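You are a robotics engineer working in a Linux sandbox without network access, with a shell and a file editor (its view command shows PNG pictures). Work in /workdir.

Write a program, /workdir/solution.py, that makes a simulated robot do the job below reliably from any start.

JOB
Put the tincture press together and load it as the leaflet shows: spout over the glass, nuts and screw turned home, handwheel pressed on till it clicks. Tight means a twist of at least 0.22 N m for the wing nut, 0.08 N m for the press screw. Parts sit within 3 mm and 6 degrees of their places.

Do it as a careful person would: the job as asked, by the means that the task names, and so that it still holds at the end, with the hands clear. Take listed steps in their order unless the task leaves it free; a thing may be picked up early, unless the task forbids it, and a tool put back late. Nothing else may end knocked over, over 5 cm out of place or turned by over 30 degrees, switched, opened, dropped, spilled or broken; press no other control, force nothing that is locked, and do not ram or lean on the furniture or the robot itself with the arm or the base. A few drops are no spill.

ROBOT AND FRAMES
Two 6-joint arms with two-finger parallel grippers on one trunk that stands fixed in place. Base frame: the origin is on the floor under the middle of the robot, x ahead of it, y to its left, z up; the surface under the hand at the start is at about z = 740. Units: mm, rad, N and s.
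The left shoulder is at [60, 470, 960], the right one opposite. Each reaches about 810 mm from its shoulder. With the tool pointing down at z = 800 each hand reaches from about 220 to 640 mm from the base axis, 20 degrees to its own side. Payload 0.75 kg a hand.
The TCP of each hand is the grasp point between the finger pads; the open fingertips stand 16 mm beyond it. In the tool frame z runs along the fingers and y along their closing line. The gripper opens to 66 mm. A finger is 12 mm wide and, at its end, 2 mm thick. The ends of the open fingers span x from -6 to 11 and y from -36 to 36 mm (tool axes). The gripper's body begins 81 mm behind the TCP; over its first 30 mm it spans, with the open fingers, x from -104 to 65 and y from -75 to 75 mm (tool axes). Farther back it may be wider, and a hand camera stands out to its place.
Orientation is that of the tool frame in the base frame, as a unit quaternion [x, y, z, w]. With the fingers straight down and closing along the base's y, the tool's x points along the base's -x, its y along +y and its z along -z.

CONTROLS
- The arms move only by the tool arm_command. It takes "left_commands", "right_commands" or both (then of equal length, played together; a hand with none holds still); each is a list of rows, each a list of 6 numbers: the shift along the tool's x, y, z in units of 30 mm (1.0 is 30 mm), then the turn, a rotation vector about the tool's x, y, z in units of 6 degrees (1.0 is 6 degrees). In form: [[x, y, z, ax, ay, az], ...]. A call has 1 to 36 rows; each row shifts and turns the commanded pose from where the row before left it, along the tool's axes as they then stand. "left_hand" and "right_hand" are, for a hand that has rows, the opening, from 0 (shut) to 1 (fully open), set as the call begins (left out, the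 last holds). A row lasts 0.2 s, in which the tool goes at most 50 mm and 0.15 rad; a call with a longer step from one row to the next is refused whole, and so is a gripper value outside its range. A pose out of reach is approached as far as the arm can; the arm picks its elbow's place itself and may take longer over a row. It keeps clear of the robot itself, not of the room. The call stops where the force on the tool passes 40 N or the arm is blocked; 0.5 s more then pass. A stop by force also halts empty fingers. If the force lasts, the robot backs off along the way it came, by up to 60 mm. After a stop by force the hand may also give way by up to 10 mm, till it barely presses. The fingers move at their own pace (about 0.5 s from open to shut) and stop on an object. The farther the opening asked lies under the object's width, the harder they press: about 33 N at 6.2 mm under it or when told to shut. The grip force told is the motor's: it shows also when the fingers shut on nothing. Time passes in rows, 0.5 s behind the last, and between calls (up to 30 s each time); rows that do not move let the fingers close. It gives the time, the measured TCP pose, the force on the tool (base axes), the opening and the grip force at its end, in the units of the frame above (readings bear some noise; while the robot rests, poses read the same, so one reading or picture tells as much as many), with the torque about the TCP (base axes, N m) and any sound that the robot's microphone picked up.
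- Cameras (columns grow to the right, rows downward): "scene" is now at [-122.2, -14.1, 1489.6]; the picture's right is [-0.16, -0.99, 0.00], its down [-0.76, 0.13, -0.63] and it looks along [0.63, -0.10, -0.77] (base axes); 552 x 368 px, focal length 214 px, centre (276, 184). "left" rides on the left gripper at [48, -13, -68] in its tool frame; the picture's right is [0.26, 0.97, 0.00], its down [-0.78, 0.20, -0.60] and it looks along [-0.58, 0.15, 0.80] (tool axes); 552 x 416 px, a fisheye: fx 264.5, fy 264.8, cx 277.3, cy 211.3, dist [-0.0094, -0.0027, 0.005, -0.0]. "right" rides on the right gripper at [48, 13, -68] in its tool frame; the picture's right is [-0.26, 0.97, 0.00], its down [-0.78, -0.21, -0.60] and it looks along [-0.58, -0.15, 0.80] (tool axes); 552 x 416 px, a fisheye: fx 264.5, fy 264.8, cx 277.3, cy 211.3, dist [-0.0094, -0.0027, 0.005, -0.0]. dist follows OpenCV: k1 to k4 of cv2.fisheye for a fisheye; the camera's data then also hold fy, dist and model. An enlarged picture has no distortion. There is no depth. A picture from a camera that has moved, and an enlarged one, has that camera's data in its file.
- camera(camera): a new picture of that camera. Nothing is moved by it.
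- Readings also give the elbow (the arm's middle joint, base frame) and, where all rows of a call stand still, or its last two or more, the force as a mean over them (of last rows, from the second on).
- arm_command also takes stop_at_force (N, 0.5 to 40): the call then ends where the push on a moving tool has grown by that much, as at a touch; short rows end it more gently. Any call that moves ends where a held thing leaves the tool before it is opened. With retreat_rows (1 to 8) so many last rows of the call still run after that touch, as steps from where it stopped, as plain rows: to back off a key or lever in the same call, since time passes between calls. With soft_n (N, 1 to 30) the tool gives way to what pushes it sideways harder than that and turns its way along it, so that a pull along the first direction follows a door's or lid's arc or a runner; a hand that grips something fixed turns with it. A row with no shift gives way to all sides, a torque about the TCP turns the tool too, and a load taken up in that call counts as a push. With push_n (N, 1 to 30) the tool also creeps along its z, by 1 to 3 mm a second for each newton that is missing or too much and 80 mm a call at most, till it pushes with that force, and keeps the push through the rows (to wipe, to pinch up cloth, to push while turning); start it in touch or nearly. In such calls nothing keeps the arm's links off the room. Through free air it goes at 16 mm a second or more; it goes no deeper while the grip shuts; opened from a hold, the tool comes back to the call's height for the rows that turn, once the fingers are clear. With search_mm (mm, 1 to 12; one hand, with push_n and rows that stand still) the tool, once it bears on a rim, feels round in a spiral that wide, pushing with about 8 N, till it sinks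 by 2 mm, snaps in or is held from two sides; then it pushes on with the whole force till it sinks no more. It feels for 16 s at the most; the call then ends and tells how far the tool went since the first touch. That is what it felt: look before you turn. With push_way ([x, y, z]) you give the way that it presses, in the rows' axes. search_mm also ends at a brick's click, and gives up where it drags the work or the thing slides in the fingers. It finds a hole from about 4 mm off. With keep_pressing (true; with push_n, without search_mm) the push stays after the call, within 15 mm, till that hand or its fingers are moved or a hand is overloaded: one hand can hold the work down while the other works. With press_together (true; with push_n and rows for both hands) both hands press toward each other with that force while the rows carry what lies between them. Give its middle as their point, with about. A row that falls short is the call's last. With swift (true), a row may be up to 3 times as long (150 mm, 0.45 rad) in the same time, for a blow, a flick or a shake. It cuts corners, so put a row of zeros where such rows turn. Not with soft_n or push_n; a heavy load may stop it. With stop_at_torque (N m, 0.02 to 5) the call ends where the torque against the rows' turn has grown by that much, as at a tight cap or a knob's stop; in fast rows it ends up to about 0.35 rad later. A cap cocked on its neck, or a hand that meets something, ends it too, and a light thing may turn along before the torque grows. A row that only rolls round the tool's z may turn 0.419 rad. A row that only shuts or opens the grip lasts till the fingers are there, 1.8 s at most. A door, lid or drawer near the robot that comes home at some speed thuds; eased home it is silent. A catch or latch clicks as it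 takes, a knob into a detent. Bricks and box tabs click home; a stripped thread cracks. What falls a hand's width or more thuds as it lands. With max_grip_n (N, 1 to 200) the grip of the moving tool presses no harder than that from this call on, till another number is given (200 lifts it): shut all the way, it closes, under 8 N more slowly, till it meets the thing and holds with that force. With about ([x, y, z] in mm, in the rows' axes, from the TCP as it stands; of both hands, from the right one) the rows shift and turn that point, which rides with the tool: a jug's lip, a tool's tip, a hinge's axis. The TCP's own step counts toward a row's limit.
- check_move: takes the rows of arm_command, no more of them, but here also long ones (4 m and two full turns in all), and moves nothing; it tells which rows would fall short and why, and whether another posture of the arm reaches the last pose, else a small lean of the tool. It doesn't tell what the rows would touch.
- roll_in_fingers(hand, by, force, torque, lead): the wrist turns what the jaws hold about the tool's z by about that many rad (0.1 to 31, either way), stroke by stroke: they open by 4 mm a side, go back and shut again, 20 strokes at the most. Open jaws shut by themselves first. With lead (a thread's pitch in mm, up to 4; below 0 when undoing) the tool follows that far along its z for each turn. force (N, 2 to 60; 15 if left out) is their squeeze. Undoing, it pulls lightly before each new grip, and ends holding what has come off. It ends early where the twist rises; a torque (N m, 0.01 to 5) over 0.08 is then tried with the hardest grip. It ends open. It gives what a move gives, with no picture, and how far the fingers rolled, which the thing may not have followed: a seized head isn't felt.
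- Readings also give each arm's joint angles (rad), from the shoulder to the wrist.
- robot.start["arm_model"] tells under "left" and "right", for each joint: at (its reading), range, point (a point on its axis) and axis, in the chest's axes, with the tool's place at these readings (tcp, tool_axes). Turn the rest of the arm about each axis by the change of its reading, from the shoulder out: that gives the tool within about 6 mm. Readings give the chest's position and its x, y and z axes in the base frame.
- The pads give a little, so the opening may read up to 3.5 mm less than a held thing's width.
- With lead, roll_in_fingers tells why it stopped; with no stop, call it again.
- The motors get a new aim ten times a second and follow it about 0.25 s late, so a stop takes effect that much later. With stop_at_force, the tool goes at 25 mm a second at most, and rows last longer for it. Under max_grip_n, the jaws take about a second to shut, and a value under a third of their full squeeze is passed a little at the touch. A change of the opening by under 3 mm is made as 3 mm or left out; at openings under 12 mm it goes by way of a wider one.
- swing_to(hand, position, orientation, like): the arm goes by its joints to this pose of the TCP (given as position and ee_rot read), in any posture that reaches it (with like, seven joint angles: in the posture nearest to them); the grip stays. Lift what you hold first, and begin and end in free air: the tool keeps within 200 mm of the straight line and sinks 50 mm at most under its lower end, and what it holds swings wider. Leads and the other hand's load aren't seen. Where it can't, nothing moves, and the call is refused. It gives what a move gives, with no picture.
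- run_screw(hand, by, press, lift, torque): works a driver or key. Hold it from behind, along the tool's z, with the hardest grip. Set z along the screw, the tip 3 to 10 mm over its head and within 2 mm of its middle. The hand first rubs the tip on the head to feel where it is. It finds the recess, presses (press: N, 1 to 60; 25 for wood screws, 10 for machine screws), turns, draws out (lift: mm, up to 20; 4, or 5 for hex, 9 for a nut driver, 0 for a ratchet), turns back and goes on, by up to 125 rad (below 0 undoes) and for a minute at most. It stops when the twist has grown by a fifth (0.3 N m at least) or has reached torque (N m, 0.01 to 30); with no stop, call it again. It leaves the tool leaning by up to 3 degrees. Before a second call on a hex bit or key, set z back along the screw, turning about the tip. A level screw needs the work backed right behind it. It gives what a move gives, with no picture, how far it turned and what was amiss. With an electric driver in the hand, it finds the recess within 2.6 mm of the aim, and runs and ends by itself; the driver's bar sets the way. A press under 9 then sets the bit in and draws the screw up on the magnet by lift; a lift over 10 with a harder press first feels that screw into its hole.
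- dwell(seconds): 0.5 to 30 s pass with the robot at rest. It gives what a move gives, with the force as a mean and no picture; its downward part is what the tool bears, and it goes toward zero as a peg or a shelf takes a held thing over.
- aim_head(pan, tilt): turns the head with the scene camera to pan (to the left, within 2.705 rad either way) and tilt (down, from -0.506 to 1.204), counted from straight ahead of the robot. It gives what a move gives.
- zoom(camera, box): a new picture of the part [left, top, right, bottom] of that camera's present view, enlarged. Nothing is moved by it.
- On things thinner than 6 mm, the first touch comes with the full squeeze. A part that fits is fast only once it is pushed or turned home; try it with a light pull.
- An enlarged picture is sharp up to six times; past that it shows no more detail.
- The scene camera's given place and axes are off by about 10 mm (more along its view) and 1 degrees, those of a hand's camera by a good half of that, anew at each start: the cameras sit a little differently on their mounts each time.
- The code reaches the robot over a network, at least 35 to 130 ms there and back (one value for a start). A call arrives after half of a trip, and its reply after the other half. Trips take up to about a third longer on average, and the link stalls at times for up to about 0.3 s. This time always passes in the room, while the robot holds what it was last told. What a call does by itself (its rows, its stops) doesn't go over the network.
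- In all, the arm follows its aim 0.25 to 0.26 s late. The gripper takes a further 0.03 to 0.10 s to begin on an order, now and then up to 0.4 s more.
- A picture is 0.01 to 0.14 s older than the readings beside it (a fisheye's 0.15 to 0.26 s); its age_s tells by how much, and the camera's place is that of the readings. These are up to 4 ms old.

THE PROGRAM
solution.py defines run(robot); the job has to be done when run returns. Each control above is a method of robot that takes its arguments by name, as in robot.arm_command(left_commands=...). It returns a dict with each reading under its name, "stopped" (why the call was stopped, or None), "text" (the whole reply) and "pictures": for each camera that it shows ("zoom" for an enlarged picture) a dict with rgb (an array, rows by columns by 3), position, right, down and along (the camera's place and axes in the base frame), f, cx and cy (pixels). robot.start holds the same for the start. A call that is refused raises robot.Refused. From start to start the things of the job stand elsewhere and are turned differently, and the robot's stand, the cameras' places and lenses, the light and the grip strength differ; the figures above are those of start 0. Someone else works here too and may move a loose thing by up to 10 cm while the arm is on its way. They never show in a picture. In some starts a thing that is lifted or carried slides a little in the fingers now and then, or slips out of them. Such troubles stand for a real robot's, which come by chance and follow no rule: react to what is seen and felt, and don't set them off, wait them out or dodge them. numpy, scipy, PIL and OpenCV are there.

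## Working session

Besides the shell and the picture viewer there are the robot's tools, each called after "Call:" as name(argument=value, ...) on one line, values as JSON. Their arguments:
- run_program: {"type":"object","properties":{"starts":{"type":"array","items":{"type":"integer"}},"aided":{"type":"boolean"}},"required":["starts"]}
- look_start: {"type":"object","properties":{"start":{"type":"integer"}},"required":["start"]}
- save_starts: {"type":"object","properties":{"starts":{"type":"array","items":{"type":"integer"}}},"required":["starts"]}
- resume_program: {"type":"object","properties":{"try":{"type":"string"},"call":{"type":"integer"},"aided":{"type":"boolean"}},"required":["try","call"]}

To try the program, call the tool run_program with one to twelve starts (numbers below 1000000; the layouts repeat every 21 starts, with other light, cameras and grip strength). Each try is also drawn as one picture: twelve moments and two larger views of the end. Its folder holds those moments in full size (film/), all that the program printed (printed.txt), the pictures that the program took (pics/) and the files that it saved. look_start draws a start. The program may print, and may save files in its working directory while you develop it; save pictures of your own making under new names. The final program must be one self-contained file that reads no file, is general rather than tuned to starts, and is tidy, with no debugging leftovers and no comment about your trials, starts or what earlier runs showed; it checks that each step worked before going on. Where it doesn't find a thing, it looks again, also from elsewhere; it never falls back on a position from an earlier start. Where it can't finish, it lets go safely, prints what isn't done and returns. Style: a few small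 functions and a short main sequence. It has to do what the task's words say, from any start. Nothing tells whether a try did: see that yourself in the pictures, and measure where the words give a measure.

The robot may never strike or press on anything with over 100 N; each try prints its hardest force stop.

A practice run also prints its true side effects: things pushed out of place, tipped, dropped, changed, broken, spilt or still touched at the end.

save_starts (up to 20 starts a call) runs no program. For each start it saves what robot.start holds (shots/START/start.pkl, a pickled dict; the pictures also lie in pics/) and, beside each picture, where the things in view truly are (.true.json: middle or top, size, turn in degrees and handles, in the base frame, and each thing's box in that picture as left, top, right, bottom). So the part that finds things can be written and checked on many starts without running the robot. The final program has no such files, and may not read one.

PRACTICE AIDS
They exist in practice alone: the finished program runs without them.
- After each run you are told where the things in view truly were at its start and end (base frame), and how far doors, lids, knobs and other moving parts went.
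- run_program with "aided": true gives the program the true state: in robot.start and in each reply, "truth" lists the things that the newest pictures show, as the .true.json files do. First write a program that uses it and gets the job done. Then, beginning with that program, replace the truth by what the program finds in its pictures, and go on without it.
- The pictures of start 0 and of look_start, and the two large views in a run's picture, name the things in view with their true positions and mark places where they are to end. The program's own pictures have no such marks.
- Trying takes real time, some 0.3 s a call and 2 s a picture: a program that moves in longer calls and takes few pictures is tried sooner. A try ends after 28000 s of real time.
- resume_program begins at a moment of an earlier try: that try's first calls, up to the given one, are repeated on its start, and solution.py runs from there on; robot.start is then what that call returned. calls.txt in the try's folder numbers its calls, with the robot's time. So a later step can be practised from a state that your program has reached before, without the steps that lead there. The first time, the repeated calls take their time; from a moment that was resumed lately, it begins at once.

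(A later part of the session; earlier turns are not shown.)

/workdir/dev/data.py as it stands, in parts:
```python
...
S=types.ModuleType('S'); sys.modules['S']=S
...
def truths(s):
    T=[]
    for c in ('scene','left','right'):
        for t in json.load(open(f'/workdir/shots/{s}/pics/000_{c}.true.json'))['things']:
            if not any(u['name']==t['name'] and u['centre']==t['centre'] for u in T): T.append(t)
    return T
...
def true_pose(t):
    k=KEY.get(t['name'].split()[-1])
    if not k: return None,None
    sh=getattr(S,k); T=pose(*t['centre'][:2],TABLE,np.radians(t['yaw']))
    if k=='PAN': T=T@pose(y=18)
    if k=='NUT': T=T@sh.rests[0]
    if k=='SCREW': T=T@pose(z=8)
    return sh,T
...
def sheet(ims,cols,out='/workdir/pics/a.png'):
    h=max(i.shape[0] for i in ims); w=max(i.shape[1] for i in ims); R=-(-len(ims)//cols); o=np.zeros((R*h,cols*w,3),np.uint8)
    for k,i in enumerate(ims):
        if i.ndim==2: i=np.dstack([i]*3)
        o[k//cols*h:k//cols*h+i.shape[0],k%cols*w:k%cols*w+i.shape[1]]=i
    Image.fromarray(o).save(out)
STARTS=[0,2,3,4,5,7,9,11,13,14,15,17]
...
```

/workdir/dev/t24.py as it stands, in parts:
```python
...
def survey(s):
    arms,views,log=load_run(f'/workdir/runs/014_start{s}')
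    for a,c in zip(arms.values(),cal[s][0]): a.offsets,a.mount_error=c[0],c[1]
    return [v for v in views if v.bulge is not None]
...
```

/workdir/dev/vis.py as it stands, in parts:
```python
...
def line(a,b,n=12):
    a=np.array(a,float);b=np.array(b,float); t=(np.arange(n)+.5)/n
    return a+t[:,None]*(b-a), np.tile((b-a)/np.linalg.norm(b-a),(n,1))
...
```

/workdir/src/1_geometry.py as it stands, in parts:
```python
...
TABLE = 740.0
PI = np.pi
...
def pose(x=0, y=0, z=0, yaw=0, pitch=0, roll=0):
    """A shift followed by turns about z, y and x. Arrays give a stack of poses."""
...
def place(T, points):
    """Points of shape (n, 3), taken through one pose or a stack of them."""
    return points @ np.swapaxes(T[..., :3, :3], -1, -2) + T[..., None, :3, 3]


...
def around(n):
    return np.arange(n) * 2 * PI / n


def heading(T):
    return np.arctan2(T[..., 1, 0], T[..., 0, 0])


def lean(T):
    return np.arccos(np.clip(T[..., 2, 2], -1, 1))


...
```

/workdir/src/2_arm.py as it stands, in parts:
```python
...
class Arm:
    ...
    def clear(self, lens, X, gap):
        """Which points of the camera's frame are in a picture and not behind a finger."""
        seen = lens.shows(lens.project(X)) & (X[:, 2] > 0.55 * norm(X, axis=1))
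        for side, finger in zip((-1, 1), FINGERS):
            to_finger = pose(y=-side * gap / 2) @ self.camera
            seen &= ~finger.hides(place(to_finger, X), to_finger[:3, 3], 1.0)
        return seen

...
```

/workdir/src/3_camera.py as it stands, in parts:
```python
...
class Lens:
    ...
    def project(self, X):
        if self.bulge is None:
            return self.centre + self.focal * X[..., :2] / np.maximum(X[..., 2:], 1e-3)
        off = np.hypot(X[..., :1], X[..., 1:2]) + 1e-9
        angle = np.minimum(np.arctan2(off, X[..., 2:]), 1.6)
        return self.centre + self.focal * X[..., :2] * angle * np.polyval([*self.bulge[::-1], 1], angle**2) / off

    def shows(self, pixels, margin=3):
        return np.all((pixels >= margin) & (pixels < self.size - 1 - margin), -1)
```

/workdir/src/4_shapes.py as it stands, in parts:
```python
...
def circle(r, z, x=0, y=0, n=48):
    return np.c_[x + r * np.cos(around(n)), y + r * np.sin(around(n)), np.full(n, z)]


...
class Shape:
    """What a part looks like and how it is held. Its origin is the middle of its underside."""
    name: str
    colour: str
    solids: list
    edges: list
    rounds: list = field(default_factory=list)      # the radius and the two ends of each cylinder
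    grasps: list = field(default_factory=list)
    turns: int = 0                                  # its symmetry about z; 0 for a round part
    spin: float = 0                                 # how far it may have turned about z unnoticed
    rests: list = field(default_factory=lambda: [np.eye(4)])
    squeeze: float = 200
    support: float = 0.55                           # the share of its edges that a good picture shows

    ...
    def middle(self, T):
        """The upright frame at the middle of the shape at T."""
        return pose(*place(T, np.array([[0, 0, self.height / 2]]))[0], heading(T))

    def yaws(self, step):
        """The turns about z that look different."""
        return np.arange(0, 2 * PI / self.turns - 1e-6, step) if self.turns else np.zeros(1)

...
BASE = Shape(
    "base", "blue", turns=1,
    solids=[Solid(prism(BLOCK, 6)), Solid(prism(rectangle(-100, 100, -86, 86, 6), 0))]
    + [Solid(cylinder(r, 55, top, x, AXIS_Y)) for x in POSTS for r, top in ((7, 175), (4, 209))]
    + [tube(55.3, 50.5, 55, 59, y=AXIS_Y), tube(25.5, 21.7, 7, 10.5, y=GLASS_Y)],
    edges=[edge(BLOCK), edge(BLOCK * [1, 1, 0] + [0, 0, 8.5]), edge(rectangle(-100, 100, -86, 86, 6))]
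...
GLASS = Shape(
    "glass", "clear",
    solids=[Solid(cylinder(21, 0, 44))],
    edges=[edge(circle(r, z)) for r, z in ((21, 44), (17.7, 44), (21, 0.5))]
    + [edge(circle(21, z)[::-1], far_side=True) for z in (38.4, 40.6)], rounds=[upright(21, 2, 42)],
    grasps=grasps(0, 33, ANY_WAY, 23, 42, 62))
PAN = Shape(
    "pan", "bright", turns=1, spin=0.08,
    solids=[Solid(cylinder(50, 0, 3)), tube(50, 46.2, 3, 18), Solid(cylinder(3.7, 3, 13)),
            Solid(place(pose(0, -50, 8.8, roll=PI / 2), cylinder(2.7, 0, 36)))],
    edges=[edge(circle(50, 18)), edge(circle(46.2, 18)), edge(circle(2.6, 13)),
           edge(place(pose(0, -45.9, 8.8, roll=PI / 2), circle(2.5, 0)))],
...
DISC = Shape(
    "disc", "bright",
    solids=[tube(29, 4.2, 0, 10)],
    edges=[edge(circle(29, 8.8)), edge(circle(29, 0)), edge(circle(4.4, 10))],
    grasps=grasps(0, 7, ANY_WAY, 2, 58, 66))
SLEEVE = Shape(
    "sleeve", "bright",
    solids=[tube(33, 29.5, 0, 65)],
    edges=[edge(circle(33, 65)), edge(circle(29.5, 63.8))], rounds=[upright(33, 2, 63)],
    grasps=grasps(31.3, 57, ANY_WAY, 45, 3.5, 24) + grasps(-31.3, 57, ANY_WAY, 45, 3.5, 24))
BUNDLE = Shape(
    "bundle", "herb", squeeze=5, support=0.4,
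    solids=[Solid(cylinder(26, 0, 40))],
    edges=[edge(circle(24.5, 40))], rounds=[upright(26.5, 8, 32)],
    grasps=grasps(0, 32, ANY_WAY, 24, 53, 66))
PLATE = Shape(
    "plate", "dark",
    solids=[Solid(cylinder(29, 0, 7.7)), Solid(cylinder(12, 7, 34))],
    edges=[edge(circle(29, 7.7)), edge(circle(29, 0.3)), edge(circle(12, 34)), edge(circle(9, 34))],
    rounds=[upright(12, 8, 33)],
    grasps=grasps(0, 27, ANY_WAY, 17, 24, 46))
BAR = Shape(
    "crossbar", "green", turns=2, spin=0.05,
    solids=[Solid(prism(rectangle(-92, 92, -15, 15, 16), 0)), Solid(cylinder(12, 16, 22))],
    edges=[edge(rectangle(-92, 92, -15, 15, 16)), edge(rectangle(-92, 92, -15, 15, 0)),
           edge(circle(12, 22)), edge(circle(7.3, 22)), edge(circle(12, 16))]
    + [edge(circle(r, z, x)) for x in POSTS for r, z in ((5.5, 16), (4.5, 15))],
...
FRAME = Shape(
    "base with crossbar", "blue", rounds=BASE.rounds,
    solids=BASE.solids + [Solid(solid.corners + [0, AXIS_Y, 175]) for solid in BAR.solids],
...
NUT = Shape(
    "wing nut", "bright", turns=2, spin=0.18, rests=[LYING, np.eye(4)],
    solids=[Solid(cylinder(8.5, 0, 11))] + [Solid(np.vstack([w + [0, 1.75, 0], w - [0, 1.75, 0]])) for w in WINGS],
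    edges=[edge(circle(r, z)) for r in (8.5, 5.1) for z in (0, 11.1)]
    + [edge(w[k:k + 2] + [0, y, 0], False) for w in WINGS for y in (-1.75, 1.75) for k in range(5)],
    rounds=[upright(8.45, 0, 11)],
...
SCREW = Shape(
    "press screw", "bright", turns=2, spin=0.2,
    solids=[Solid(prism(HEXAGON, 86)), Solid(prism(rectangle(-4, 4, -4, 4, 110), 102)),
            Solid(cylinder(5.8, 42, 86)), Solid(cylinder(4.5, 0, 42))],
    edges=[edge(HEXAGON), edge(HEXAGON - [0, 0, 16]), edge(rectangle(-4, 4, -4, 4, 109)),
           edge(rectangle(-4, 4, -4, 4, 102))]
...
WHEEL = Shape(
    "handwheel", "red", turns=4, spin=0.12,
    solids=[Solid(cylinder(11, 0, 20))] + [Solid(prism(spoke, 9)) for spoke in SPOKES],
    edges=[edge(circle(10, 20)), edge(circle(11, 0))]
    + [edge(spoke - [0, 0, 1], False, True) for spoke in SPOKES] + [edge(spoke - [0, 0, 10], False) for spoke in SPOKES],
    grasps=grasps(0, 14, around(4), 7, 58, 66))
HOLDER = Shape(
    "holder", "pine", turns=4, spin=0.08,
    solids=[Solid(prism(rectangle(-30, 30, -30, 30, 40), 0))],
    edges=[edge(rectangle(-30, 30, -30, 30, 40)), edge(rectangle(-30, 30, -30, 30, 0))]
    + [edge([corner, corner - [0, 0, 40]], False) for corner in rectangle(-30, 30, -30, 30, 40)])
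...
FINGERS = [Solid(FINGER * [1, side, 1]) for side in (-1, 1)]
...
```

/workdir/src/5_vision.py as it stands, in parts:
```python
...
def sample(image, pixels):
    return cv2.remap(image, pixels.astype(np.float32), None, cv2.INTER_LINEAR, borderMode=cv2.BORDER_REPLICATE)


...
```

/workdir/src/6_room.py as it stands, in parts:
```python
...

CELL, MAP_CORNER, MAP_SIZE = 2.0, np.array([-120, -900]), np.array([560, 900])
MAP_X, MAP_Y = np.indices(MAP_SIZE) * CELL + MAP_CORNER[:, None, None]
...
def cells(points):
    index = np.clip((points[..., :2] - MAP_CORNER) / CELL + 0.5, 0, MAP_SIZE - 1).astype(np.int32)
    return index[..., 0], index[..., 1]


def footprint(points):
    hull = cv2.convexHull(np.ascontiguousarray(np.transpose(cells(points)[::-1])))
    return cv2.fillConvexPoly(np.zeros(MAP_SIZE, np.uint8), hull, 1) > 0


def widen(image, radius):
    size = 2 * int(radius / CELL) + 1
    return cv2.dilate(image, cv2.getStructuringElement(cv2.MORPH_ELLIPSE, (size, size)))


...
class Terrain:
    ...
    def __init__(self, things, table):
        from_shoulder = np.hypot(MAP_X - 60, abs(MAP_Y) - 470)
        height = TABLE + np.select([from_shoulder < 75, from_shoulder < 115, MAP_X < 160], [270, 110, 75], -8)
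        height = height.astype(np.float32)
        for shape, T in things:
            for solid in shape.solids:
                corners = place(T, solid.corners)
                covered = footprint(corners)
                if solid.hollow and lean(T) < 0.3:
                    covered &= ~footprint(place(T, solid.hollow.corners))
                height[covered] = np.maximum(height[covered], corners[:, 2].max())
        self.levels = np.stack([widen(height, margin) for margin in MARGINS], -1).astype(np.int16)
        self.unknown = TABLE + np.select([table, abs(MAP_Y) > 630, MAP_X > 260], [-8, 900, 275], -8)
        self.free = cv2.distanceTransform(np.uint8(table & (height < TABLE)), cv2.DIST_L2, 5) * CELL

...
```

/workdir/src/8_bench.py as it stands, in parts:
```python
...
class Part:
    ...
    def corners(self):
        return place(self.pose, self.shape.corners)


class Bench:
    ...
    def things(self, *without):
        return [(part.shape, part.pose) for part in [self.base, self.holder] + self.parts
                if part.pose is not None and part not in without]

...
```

```bash
cd /workdir && python3 - <<'E'
import re
p='src/6_room.py'; s=open(p).read()
s=s.replace("np.array([-120, -900]), np.array([560, 900])","np.array([-60, -720]), np.array([420, 720])")
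open(p,'w').write(s)
p='src/4_shapes.py'; s=open(p).read()
s=s.replace('''    colour: str
    solids: list''','''    colour: str
    face: float                                     # the height over the table at which that colour shows
    solids: list''')
for name,col,new,face in [("base","blue","blue",54),("glass","clear","clear",26),("pan","bright","bright",10),("disc","bright","bright",10),("sleeve","bright","bright",65),("bundle","herb","herb",36),("plate","dark","dark",10),("crossbar","green","green",16),("base with crossbar","blue","blue",54),("wing nut","bright","bright",9),("press screw","bright","bright",110),("handwheel","red","red",18),("holder","pine","pine",40),("fingers","dark","dark",0)]:
    assert '"%s", "%s",'%(name,col) in s, name
    s=s.replace('"%s", "%s",'%(name,col),'"%s", "%s", %d,'%(name,new,face))
open(p,'w').write(s)
E
cat > src/7_finding.py <<'E'
# ---------------------------------------------------------------- finding things by their colour

# Logarithms of brightness, redness and yellowness, measured against the table's wood.
COLOURS = {"wood": (0, 0, 0), "bright": (0.85, -0.24, -0.25), "clear": (0.3, -0.2, -0.18), "dark": (-0.95, -0.21, -0.25),
           "blue": (0.5, -0.45, -0.45), "green": (0.45, -0.62, 0.03), "red": (-0.25, 0.72, -0.13),
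           "herb": (0.85, -0.17, 0.02), "pine": (0.6, -0.06, 0.1)}
WORKTOP = (MAP_X > 170) & (MAP_X < 720) & (abs(MAP_Y) < 640)


def likeness(view, colours):
    """For each of the colours, how much each pixel looks like it."""
    tones = np.log(cv2.GaussianBlur(view.rgb, (0, 0), 0.7) + 0.03) @ np.float32([[0, 1, 0], [1, -1, 1], [0, 0, -1]])
    tones[..., 1:] -= [0.23, 0.27]
    for _ in range(5):
        wood = np.exp(-np.sum(tones[..., 1:] ** 2, -1) / 0.01)
        tones -= np.tensordot(wood, tones) / wood.sum()
    tones[..., 0] -= cv2.GaussianBlur(wood * tones[..., 0], (0, 0), 30) / (cv2.GaussianBlur(wood, (0, 0), 30) + 0.01)
    spreads = [(0.45, *[0.07 + 0.2 * norm(COLOURS[name][1:])] * 2) for name in colours]
    return [np.exp(-0.5 * np.sum(((tones - COLOURS[name]) / spread) ** 2, -1)) for name, spread in zip(colours, spreads)]


def unhidden(view, things):
    """The pixels that neither the fingers nor the known things cover."""
    mask = cv2.circle(np.zeros(view.rgb.shape[:2], np.float32), view.centre.astype(int).tolist(), 258, 1, -1)
    bodies = [place(view.tool @ pose(y=side * view.gap / 2), finger.corners) for side, finger in zip((-1, 1), FINGERS)]
    bodies = [(body[:, None] + body).reshape(-1, 3) / 2 for body in bodies]
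    for body in bodies + [place(T, solid.corners) for shape, T in things for solid in shape.solids]:
        cv2.fillConvexPoly(mask, cv2.convexHull(view.project(place(inv(view.pose), body)).astype(np.int32)), 0)
    return cv2.erode(mask, np.ones((5, 5)))


def from_above(views, shape, things):
    """Maps, at the height of the shape's face, of where the views show its colour and where they show wood."""
    total = np.zeros((*MAP_SIZE, 3), np.float32) + [0, 0.012, 0.02]
    for view in views:
        X = place(inv(view.pose), np.dstack([MAP_X, MAP_Y, np.full(MAP_SIZE, TABLE + shape.face)]))
        mask, pixels = unhidden(view, things), view.project(X)
        layers = np.dstack([*likeness(view, (shape.colour, "wood")), np.ones_like(mask)]) * mask[..., None]
        total += sample(layers, pixels) * (view.shows(pixels) * (400 / norm(X, axis=2)) ** 4)[..., None]
    return np.float32(total[..., 0] / total[..., 2]), np.float32(total[..., 1] / total[..., 2])


def stencils(shape, T):
    """Filters for the shape's face less its border, and for the table round it."""
    T, reach = pose(*MAP_CORNER + 200) @ T, int((shape.radius + 28) / CELL)
    crop = lambda mask: np.float32(mask[100 - reach:101 + reach, 100 - reach:101 + reach])
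    face = crop(np.any([covered(solid, T) for solid in shape.solids if place(T, solid.corners)[:, 2].max() > shape.face - 12], 0))
    whole = crop(np.any([footprint(place(T, solid.corners)) for solid in shape.solids], 0))
    border, ring = widen(face, 10) - widen(face, 2), widen(whole, 26) - widen(whole, 8)
    return face / face.sum() - border / border.sum(), ring / ring.sum()


def guesses(views, shape, things, count=3):
    """The likeliest poses of a shape on the table."""
    colour, wood = from_above(views, shape, things)
    turned = np.concatenate([pose(yaw=(around(16) if lean(rest) else shape.yaws(10 / shape.radius))) @ rest for rest in shape.rests])
    merits = np.array([cv2.filter2D(colour, -1, face) * cv2.filter2D(wood, -1, ring) * WORKTOP
                       for face, ring in (stencils(shape, T) for T in turned)])
    for _ in range(count):
        k, i, j = np.unravel_index(merits.argmax(), merits.shape)
        if merits[k, i, j] > 0.03:
            MERIT.append(merits[k, i, j])
            yield pose(MAP_X[i, j], MAP_Y[i, j], TABLE) @ turned[k]
        merits *= np.hypot(MAP_X - MAP_X[i, j], MAP_Y - MAP_Y[i, j]) > shape.radius + 10


MERIT = []
E
python3 - <<'E'
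p='/workdir/src/6_room.py'; s=open(p).read()
s=s.replace('''def widen(''','''def covered(solid, T):
    cover = footprint(place(T, solid.corners))
    return cover & ~footprint(place(T, solid.hollow.corners)) if solid.hollow and lean(T) < 0.3 else cover


def widen(''')
s=s.replace('''                corners = place(T, solid.corners)
                covered = footprint(corners)
                if solid.hollow and lean(T) < 0.3:
                    covered &= ~footprint(place(T, solid.hollow.corners))
                height[covered] = np.maximum(height[covered], corners[:, 2].max())
''','''                cover = covered(solid, T)
                height[cover] = np.maximum(height[cover], place(T, solid.corners)[:, 2].max())
''')
open(p,'w').write(s)
E
cat > dev/t25.py <<'E'
from t24 import *
ORDER=[BASE,BAR,WHEEL,HOLDER,PAN,SLEEVE,DISC,BUNDLE,PLATE,GLASS,NUT,NUT]
for s in [int(a) for a in sys.argv[1:]] or STARTS:
    V=survey(s); tr=[true_pose(t) for t in truths(s)]; things=[]; line=[]; t0=time.time()
    for sh in ORDER:
        if sh is BASE:
            keep=[(v.arm,v.arm.offsets,v.arm.mount_error) for v in V]
            for a,o,m in keep: a.offsets,a.mount_error=o*0,np.r_[m[:3],0,0,0]
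        S.MERIT.clear(); G=list(guesses(V,sh,things,2))
        if sh is BASE:
            for a,o,m in keep: a.offsets,a.mount_error=o,m
        c=[T for k,T in tr if k is sh]
        if not c or not G: line.append('%s ?'%sh.name[-5:]); things+=[(sh,G[0])] if G else []; continue
        T=min(c,key=lambda T:norm((T-G[0])[:2,3])); per=2*PI/(1 if sh is NUT else sh.turns or 1e9); dy=(heading(G[0])-heading(T)+per/2)%per-per/2
        line.append('%s %.0f/%.0f(%.0f,%.0f)'%(sh.name[-4:],norm((T-G[0])[:2,3]),dy*57.3,S.MERIT[0]*100,(S.MERIT+[0])[1]*100)+('U' if sh is NUT and lean(G[0])<.5 else ''))
        things.append((sh,T if sh is BASE else G[0]))
        if sh is HOLDER: things.append((SCREW,G[0]@pose(z=8)))
    print(s,'%.0fs'%(time.time()-t0),' '.join(line),flush=True)
E
cd dev && (python3 t25.py 0 2 3 4 5 7 > /tmp/a1 2>&1 & python3 t25.py 9 11 13 14 15 17 > /tmp/a2 2>&1; wait; cat /tmp/a1 /tmp/a2)
```

```text
0 41s base 23/3(26,6) sbar 5/-2(46,21) heel 4/-8(22,0) lder 4/-3(29,7) pan 4/-1(54,19) eeve 3/-0(33,5) disc 4/0(52,22) ndle 4/0(37,0) late 6/0(50,4) lass 472/-0(24,21)  nut 3/-2(39,21)  nut 391/-137(21,17)
2 40s base 15/8(30,5) sbar 4/1(51,24) heel 6/-9(52,4) lder 7/-2(29,9) pan 12/-3(53,25) eeve 9/-0(49,7) disc 8/0(66,23) ndle 10/0(50,0) late 9/0(49,5) lass 7/-0(28,21)  nut 9/-9(50,44)  nut 3/3(44,26)
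3 37s base 12/-7(26,7) sbar 7/0(58,26) heel 8/-5(50,3) lder 5/-7(32,10) pan 4/1(59,24) eeve 2/0(57,9) disc 4/-0(62,40) ndle 6/0(40,0) late 8/0(59,7) lass 7/0(17,14)  nut 3/5(61,36)  nut 14/-137(36,27)U
4 37s base 2/-1(25,9) sbar 1/3(55,27) heel 1/5(51,3) lder 2/-1(26,13) pan 1/2(54,23) eeve 2/-0(52,6) disc 2/-0(61,26) ndle 3/0(62,4) late 3/-0(42,3) lass 16/-0(17,14)  nut 1/3(41,40)  nut 4/-3(40,38)
5 41s base 234/160(6,6) ssbar ? wheel ? lder 594/27(10,7) pan 6/147(43,18) eeve 6/0(52,5) disc 5/-0(48,17) undle ? late 8/0(5,0) lass 6/0(28,12)  nut 676/24(21,16)U  nut 652/24(18,16)U
7 39s base 23/-4(27,7) sbar 11/-1(42,20) heel 12/1(42,4) older ? pan 14/-1(63,19) eeve 11/0(51,6) disc 11/-0(54,11) ndle 9/0(44,4) late 13/0(49,5) lass 10/-0(21,19)  nut 12/14(33,33)  nut 14/14(33,14)
9 41s base 10/-3(28,6) sbar 1/2(47,24) heel 2/-4(49,3) lder 1/1(14,11) pan 2/-0(41,22) eeve 1/0(37,5) disc 1/-0(63,9) ndle 2/-0(47,7) late 3/-0(43,6) lass 317/0(24,23)  nut 1/-6(36,9)  nut 316/45(9,7)
11 39s base 11/3(28,5) sbar 3/-1(47,20) heel 2/-6(53,4) lder 2/3(37,8) pan 4/40(50,24) eeve 6/-0(48,8) disc 8/-0(63,18) ndle 2/0(27,3) late 2/-0(52,0) lass 4/-0(32,21)  nut 3/1(52,48)  nut 3/6(48,32)
13 37s base 17/1(26,8) sbar 5/3(37,20) heel 4/-2(52,3) lder 4/-4(30,7) pan 6/-0(57,18) eeve 7/0(43,7) disc 4/-0(47,14) ndle 6/0(31,3) late 3/-0(51,6) lass 12/-0(34,17)  nut 7/-7(34,34)  nut 2/-6(34,15)
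14 45s base 2/-1(29,8) sbar 3/0(49,24) heel 4/-10(37,4) lder 5/-1(32,13) pan 4/-2(61,23) eeve 149/0(7,6) disc 6/0(63,18) ndle 6/-0(54,4) late 4/0(48,3) lass 704/0(19,17)  nut 6/-3(57,20)  nut 503/50(20,15)U
15 39s base 17/1(24,11) sbar 5/-3(51,25) heel 6/-2(50,5) lder 6/-6(28,12) pan 6/-3(58,19) eeve 4/-0(49,7) disc 6/0(48,20) ndle 6/0(47,3) late 4/0(47,4) lass 867/0(19,19)  nut 3/6(58,50)  nut 8/10(50,29)
17 38s base 4/9(21,9) sbar 6/2(48,24) heel 5/5(45,4) lder 7/-5(37,10) pan 6/3(48,24) eeve 3/0(49,6) disc 6/-0(62,17) ndle 5/-0(45,3) late 3/0(50,4) lass 7/0(30,19)  nut 6/-5(62,61)  nut 4/2(61,20)
```

```bash
cd /workdir/dev && rm -f ../pics/a.png && cat > t26.py <<'E'
from t24 import *
ims=[]
for s in (0,14,15,5):
    V=survey(s); tot=np.zeros((*MAP_SIZE,4),np.float32)
    for v in V:
        X=place(inv(v.pose),np.dstack([MAP_X,MAP_Y,np.full(MAP_SIZE,TABLE+20)])); m=unhidden(v,[]); px=v.project(X)
        tot+=sample(np.dstack([v.rgb,np.ones_like(m)])*m[...,None],px)*(v.shows(px)*(400/norm(X,axis=2))**4)[...,None]
    im=np.ascontiguousarray((255*np.clip(tot[...,:3]/(tot[...,3:]+.02)*1.2,0,1)).astype(np.uint8)[::-1,::-1][:320]); print(s,len(V))
    ims.append(im)
    c,w=from_above(V,GLASS,[]); ims.append((np.dstack([c,c,np.clip(tot[...,3]/3,0,1)])*255).astype(np.uint8)[::-1,::-1][:320])
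sheet(ims,2)
E
python3 t26.py
```

```text
0 8
14 8
15 8
5 8
```

View /workdir/pics/a.png

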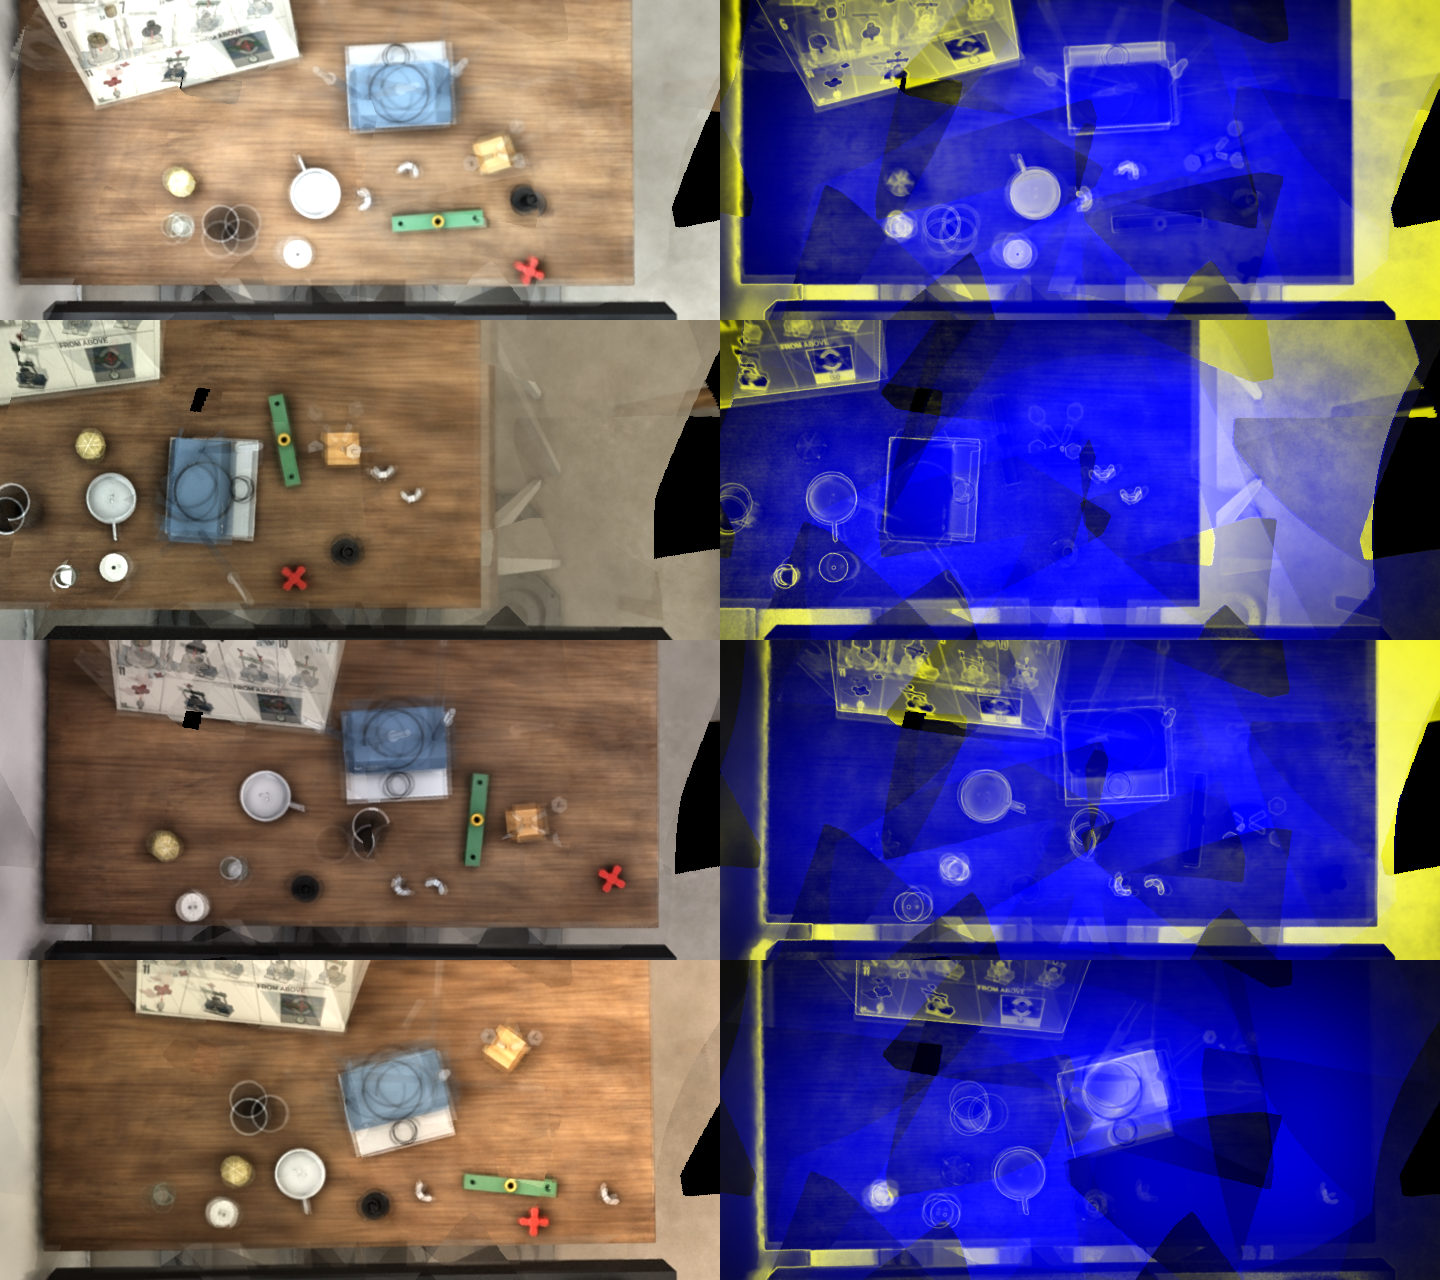

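```bash
cd /workdir && python3 - <<'E'
p='src/6_room.py'; s=open(p).read()
s=s.replace("np.array([-60, -720]), np.array([420, 720])","np.array([-60, -840]), np.array([420, 840])")
open(p,'w').write(s)
p='src/7_finding.py'; s=open(p).read()
a=s.index('# Logarithms'); b=s.index('def unhidden')
s=s[:a]+'''# Logarithms of redness, yellowness and brightness against the table's wood, and the spread of the last.
COLOURS = {"wood": (0, 0, 0, 0.5), "bright": (-0.24, -0.25, 0.85, 0.45), "clear": (-0.2, -0.18, 0.55, 0.7),
           "dark": (-0.21, -0.25, -0.95, 0.45), "herb": (-0.17, 0.02, 0.85, 0.4), "pine": (-0.06, 0.1, 0.6, 0.35),
           "blue": (-0.45, -0.45, 0.5, 0.5), "green": (-0.62, 0.03, 0.45, 0.5), "red": (0.72, -0.13, -0.25, 0.5)}
WORKTOP = (MAP_X > 170) & (MAP_X < 720) & (abs(MAP_Y) < 780)


def likeness(view, colours):
    """For each of the colours, how much each pixel looks like it."""
    tones = np.log(cv2.GaussianBlur(view.rgb, (0, 0), 0.7) + 0.03) @ np.float32([[1, 0, 0], [-1, 1, 1], [0, -1, 0]])
    tones -= np.percentile(tones[::4, ::4], 88, (0, 1))
    for _ in range(3):
        wood = np.exp(-100 * (tones[..., 0] ** 2 + tones[..., 1] ** 2))
        tones -= np.tensordot(wood, tones) / wood.sum()
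    tones[..., 2] -= cv2.blur(wood * tones[..., 2], (101, 101)) / (cv2.blur(wood, (101, 101)) + 0.01)
    for *middle, spread in map(COLOURS.get, colours):
        yield np.exp(-0.5 * (tones - middle) ** 2 @ np.array([0.07 + 0.2 * norm(middle[:2])] * 2 + [spread]) ** -2)


'''+s[b:]
s=s.replace("layers = np.dstack([*likeness(view, (shape.colour, \"wood\")), np.ones_like(mask)]) * mask[..., None]","layers = np.dstack([*likeness(view, (shape.colour, \"wood\")), mask]) * mask[..., None]")
open(p,'w').write(s)
E
cd dev && sed -i 's/PLATE,GLASS,NUT,NUT/PLATE,NUT,NUT,GLASS/' t25.py && export OMP_NUM_THREADS=1 OPENBLAS_NUM_THREADS=1 && (python3 t25.py 0 2 3 4 5 7 > /tmp/a1 2>&1 & python3 t25.py 9 11 13 14 15 17 > /tmp/a2 2>&1; wait; cat /tmp/a1 /tmp/a2)
```

```text
0 26s base 23/3(27,7) sbar 5/-2(47,21) heel 4/-8(22,0) lder 4/-3(30,6) pan 4/-1(53,19) eeve 3/-0(32,5) disc 4/0(52,22) ndle 4/0(36,0) late 6/0(51,4)  nut 5/-6(42,38)  nut 3/-2(38,22) lass 7/-0(24,17)
2 24s base 15/8(31,5) sbar 4/1(52,24) heel 6/-9(52,4) lder 7/-2(31,11) pan 12/-3(54,25) eeve 9/-0(49,7) disc 8/0(67,23) ndle 10/0(50,0) late 8/0(49,5)  nut 9/-9(49,43)  nut 3/3(43,26) lass 8/-0(29,21)
3 25s base 12/-7(26,8) sbar 7/0(58,26) heel 8/-5(51,3) lder 5/-7(34,11) pan 4/1(60,24) eeve 2/0(57,9) disc 4/-0(62,40) ndle 6/0(41,0) late 8/0(59,8)  nut 3/5(61,36)  nut 14/-137(36,29)U lass 7/0(25,16)
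4 26s base 2/-1(25,11) sbar 1/3(55,27) heel 1/5(58,4) lder 2/-1(35,15) pan 1/2(54,23) eeve 2/-0(52,6) disc 2/-0(62,27) ndle 3/0(63,5) late 1/-0(56,0)  nut 3/-3(54,42)  nut 1/3(42,21) lass 209/-0(31,19)
5 22s base 30/4(24,8) sbar 5/2(55,24) heel 6/3(49,3) lder 9/0(30,11) pan 5/-0(57,20) eeve 6/0(52,10) disc 5/-0(56,17) ndle 6/-0(55,0) late 2/0(51,0)  nut 7/0(50,42)  nut 2/12(42,22) lass 6/0(31,12)
7 25s base 23/-4(27,8) sbar 11/-1(42,20) heel 12/1(36,4) older ? pan 14/-1(62,19) eeve 11/0(49,6) disc 11/-0(53,11) ndle 9/0(43,4) late 13/0(47,5)  nut 14/14(32,31)  nut 12/14(31,14) lass 10/-0(20,12)
9 26s base 10/-3(27,6) sbar 1/2(48,24) heel 2/-4(49,3) lder 1/1(16,10) pan 2/-0(39,22) eeve 1/0(36,5) disc 1/-0(63,9) ndle 2/-0(46,5) late 3/-0(43,6)  nut 1/-6(36,29)  nut 1/-1(29,9) lass 193/0(22,21)
11 26s base 11/3(28,6) sbar 3/-1(47,21) heel 2/-6(53,4) lder 2/3(39,8) pan 4/-127(50,24) eeve 6/-0(48,8) disc 8/-0(64,17) ndle 2/0(27,3) late 2/-0(51,0)  nut 3/1(52,48)  nut 3/6(48,31) lass 6/-0(31,18)
13 26s base 17/1(26,8) sbar 5/3(37,21) heel 4/-2(52,3) lder 6/-4(31,6) pan 6/-0(57,18) eeve 7/0(41,7) disc 4/-0(46,13) ndle 6/0(31,0) late 3/-0(51,6)  nut 7/-7(34,34)  nut 2/-6(34,20) lass 12/-0(34,7)
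14 25s base 2/-1(28,8) sbar 3/0(50,24) heel 4/-10(37,4) lder 4/-1(34,13) pan 4/-2(61,23) eeve 4/0(46,7) disc 6/0(64,34) ndle 6/-0(54,4) late 4/0(48,3)  nut 6/-10(61,57)  nut 6/-3(57,34) lass 7/0(27,20)
15 26s base 17/1(24,11) sbar 5/-3(52,25) heel 6/-2(50,5) lder 6/-6(29,13) pan 6/-3(58,20) eeve 4/-0(49,7) disc 6/0(49,20) ndle 6/0(48,0) late 3/0(47,4)  nut 3/6(58,49)  nut 8/10(49,29) lass 863/0(19,18)
17 24s base 13/4(21,10) sbar 4/2(48,24) heel 5/5(46,4) lder 7/-5(39,11) pan 6/3(49,24) eeve 3/0(49,6) disc 6/-0(63,17) ndle 5/-0(46,0) late 3/0(50,4)  nut 6/-5(62,61)  nut 4/2(61,22) lass 7/0(31,18)
```

```bash
cd /workdir/dev && rm -f ../pics/a.png && cat > t26.py <<'E'
from t24 import *
ims=[]
for s,sh0 in ((4,GLASS),(9,GLASS),(15,GLASS),(11,PAN)):
    V=survey(s); tot=np.zeros((*MAP_SIZE,4),np.float32); things=[x for x in map(true_pose,truths(s)) if x[0] not in (None,sh0)]
    for v in V:
        X=place(inv(v.pose),np.dstack([MAP_X,MAP_Y,np.full(MAP_SIZE,TABLE+sh0.face)])); m=unhidden(v,things); px=v.project(X)
        tot+=sample(np.dstack([v.rgb,np.ones_like(m)])*m[...,None],px)*(v.shows(px)*(400/norm(X,axis=2))**4)[...,None]
    im=np.ascontiguousarray((255*np.clip(tot[...,:3]/(tot[...,3:]+.02)*1.2,0,1)).astype(np.uint8))
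    for k,T in enumerate(guesses(V,sh0,things,3)): i,j=cells(T[:3,3]); cv2.circle(im,(int(j),int(i)),30-6*k,[(255,0,0),(0,255,0),(0,0,255)][k],1)
    ims.append(im[::-1,::-1][:320])
    c,w=from_above(V,sh0,things); ims.append((np.dstack([c,c,w])*255).astype(np.uint8)[::-1,::-1][:320])
sheet(ims,2)
E
python3 t26.py
```

```text
(no output)
```

View /workdir/pics/a.png

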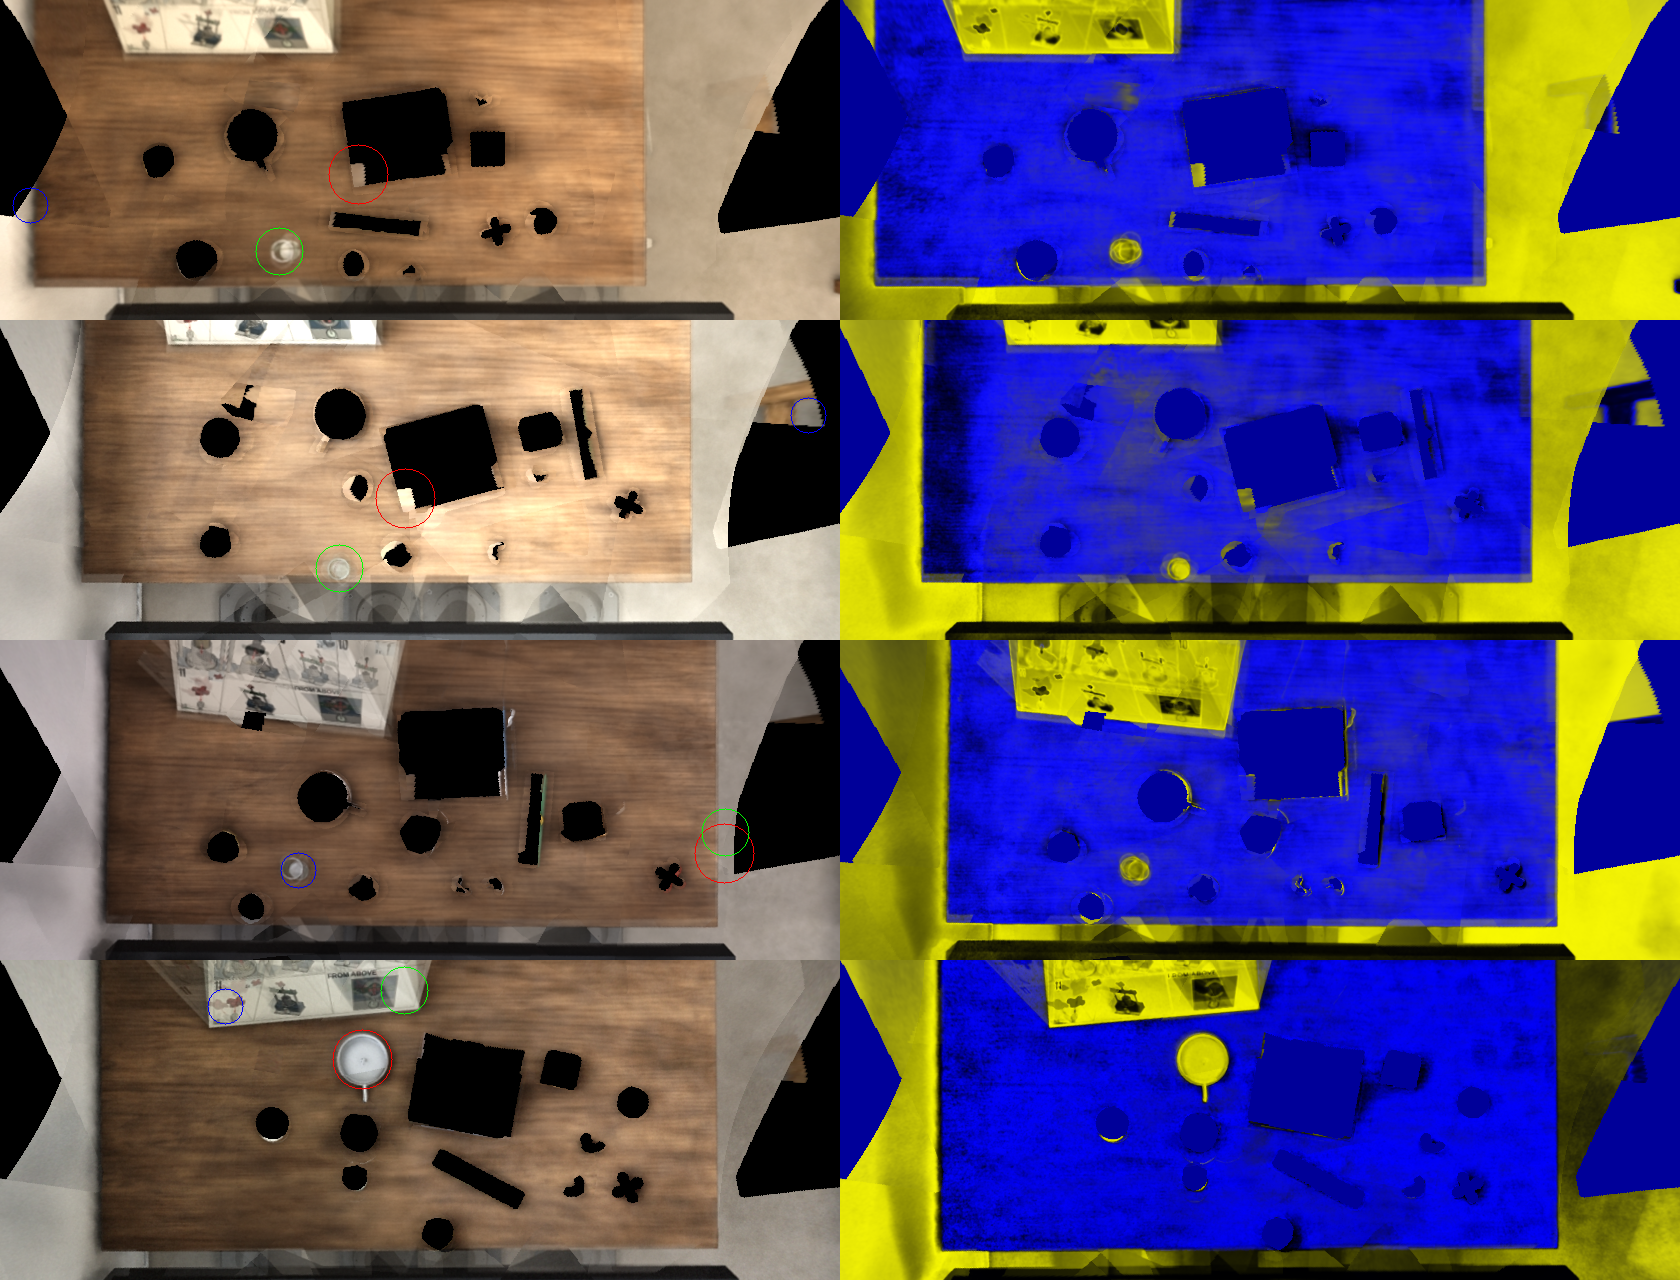

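```bash
cd /workdir && python3 - <<'E'
p='src/7_finding.py'; s=open(p).read()
s=s.replace("np.float32) + [0, 0.012, 0.02]","np.float32) + [0, 0.005, 0.05]")
s=s.replace("""    return np.float32(total[..., 0] / total[..., 2]), np.float32(total[..., 1] / total[..., 2])""","""    for known, T in things:
        total[widen(np.uint8(footprint(place(T, known.corners))), 5) > 0] = 0, 0.8, 1
    return np.float32(total[..., 0] / total[..., 2]), np.float32(total[..., 1] / total[..., 2])""")
s=s.replace("""    return face / face.sum() - border""","""    face *= 1 + 3 * widen(1 - face, 8)
    return face / face.sum() - border""")
open(p,'w').write(s)
E
cd dev && export OMP_NUM_THREADS=1 OPENBLAS_NUM_THREADS=1 && (python3 t25.py 0 2 3 4 5 7 > /tmp/a1 2>&1 & python3 t25.py 9 11 13 14 15 17 > /tmp/a2 2>&1; wait; cat /tmp/a1 /tmp/a2)
```

```text
0 24s base 23/3(23,5) sbar 5/-2(43,19) heel 4/-8(22,0) lder 2/-3(29,5) pan 4/-1(46,13) eeve 3/-0(31,5) disc 4/0(48,19) ndle 4/0(34,0) late 6/0(44,4)  nut 5/-6(41,37)  nut 3/-2(37,21) lass 7/-0(21,15)
2 18s base 13/8(27,4) sbar 4/1(50,23) heel 6/-9(50,4) lder 7/-2(31,10) pan 11/-3(41,17) eeve 9/-0(48,7) disc 8/0(64,20) ndle 10/0(46,0) late 9/0(45,4)  nut 9/-9(47,42)  nut 3/3(42,22) lass 10/-0(27,7)
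3 19s base 11/-7(23,6) sbar 7/0(56,26) heel 8/-5(50,3) lder 6/-7(32,11) pan 4/1(55,17) eeve 2/0(56,7) disc 4/-0(60,36) ndle 6/0(38,0) late 8/0(54,7)  nut 3/5(59,35)  nut 14/-137(35,29)U lass 7/0(25,12)
4 29s base 1/-5(22,8) sbar 1/3(51,26) heel 1/5(56,3) lder 2/-1(36,14) pan 3/2(51,18) eeve 2/-0(51,5) disc 2/-0(60,24) ndle 3/0(58,0) late 1/-0(49,0)  nut 3/-3(53,41)  nut 1/3(41,20) lass 8/-0(17,10)
5 27s base 28/4(20,6) sbar 5/2(52,22) heel 6/3(48,3) lder 10/0(28,11) pan 5/-0(53,14) eeve 6/0(51,6) disc 5/-0(56,16) ndle 6/-0(52,0) late 2/0(48,0)  nut 7/0(48,41)  nut 2/12(41,22) lass 8/0(28,10)
7 19s base 23/-4(24,6) sbar 11/-1(39,19) heel 12/1(34,4) older ? pan 14/-1(55,13) eeve 11/0(48,5) disc 11/-0(50,10) ndle 9/0(40,3) late 13/0(41,5)  nut 14/14(31,30)  nut 12/14(30,15) lass 10/-0(18,9)
9 26s base 11/-3(23,4) sbar 1/2(44,22) heel 2/-4(48,3) lder 1/1(15,8) pan 2/-0(34,16) eeve 1/0(34,5) disc 1/-0(59,9) ndle 2/-0(41,0) late 3/-0(38,4)  nut 1/-6(36,28)  nut 1/-1(28,9) lass 2/0(19,7)
11 21s base 11/3(24,4) sbar 3/-1(46,19) heel 2/-6(52,4) lder 2/3(39,6) pan 4/0(46,17) eeve 6/-0(48,7) disc 8/-0(61,15) ndle 2/0(24,3) late 2/-0(47,0)  nut 3/1(50,45)  nut 3/6(45,17) lass 6/-0(29,10)
13 23s base 17/1(23,6) sbar 5/3(34,19) heel 4/-2(51,3) lder 6/-4(31,8) pan 6/-0(49,13) eeve 7/0(40,7) disc 4/-0(43,12) ndle 6/0(30,0) late 3/-0(46,5)  nut 2/-6(34,33)  nut 7/-7(33,19) lass 12/-0(30,6)
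14 27s base 2/-1(26,6) sbar 3/0(49,23) heel 4/-10(36,5) lder 4/-1(34,11) pan 4/-2(57,17) eeve 4/0(44,6) disc 6/0(62,28) ndle 6/-0(49,3) late 4/0(45,0)  nut 6/-10(60,55)  nut 6/-3(55,32) lass 7/0(30,10)
15 22s base 18/-4(21,8) sbar 5/-3(49,24) heel 6/-2(49,5) lder 6/-6(29,12) pan 6/-3(52,14) eeve 4/-0(47,7) disc 6/0(48,18) ndle 6/0(42,0) late 3/0(44,4)  nut 3/6(56,48)  nut 8/10(48,20) lass 10/0(18,11)
17 21s base 12/0(19,7) sbar 4/2(46,23) heel 5/5(45,4) lder 7/8(39,10) pan 6/3(41,17) eeve 3/0(48,6) disc 6/-0(61,15) ndle 5/-0(42,0) late 4/0(47,4)  nut 6/-5(60,59)  nut 4/2(59,21) lass 7/0(27,11)
```

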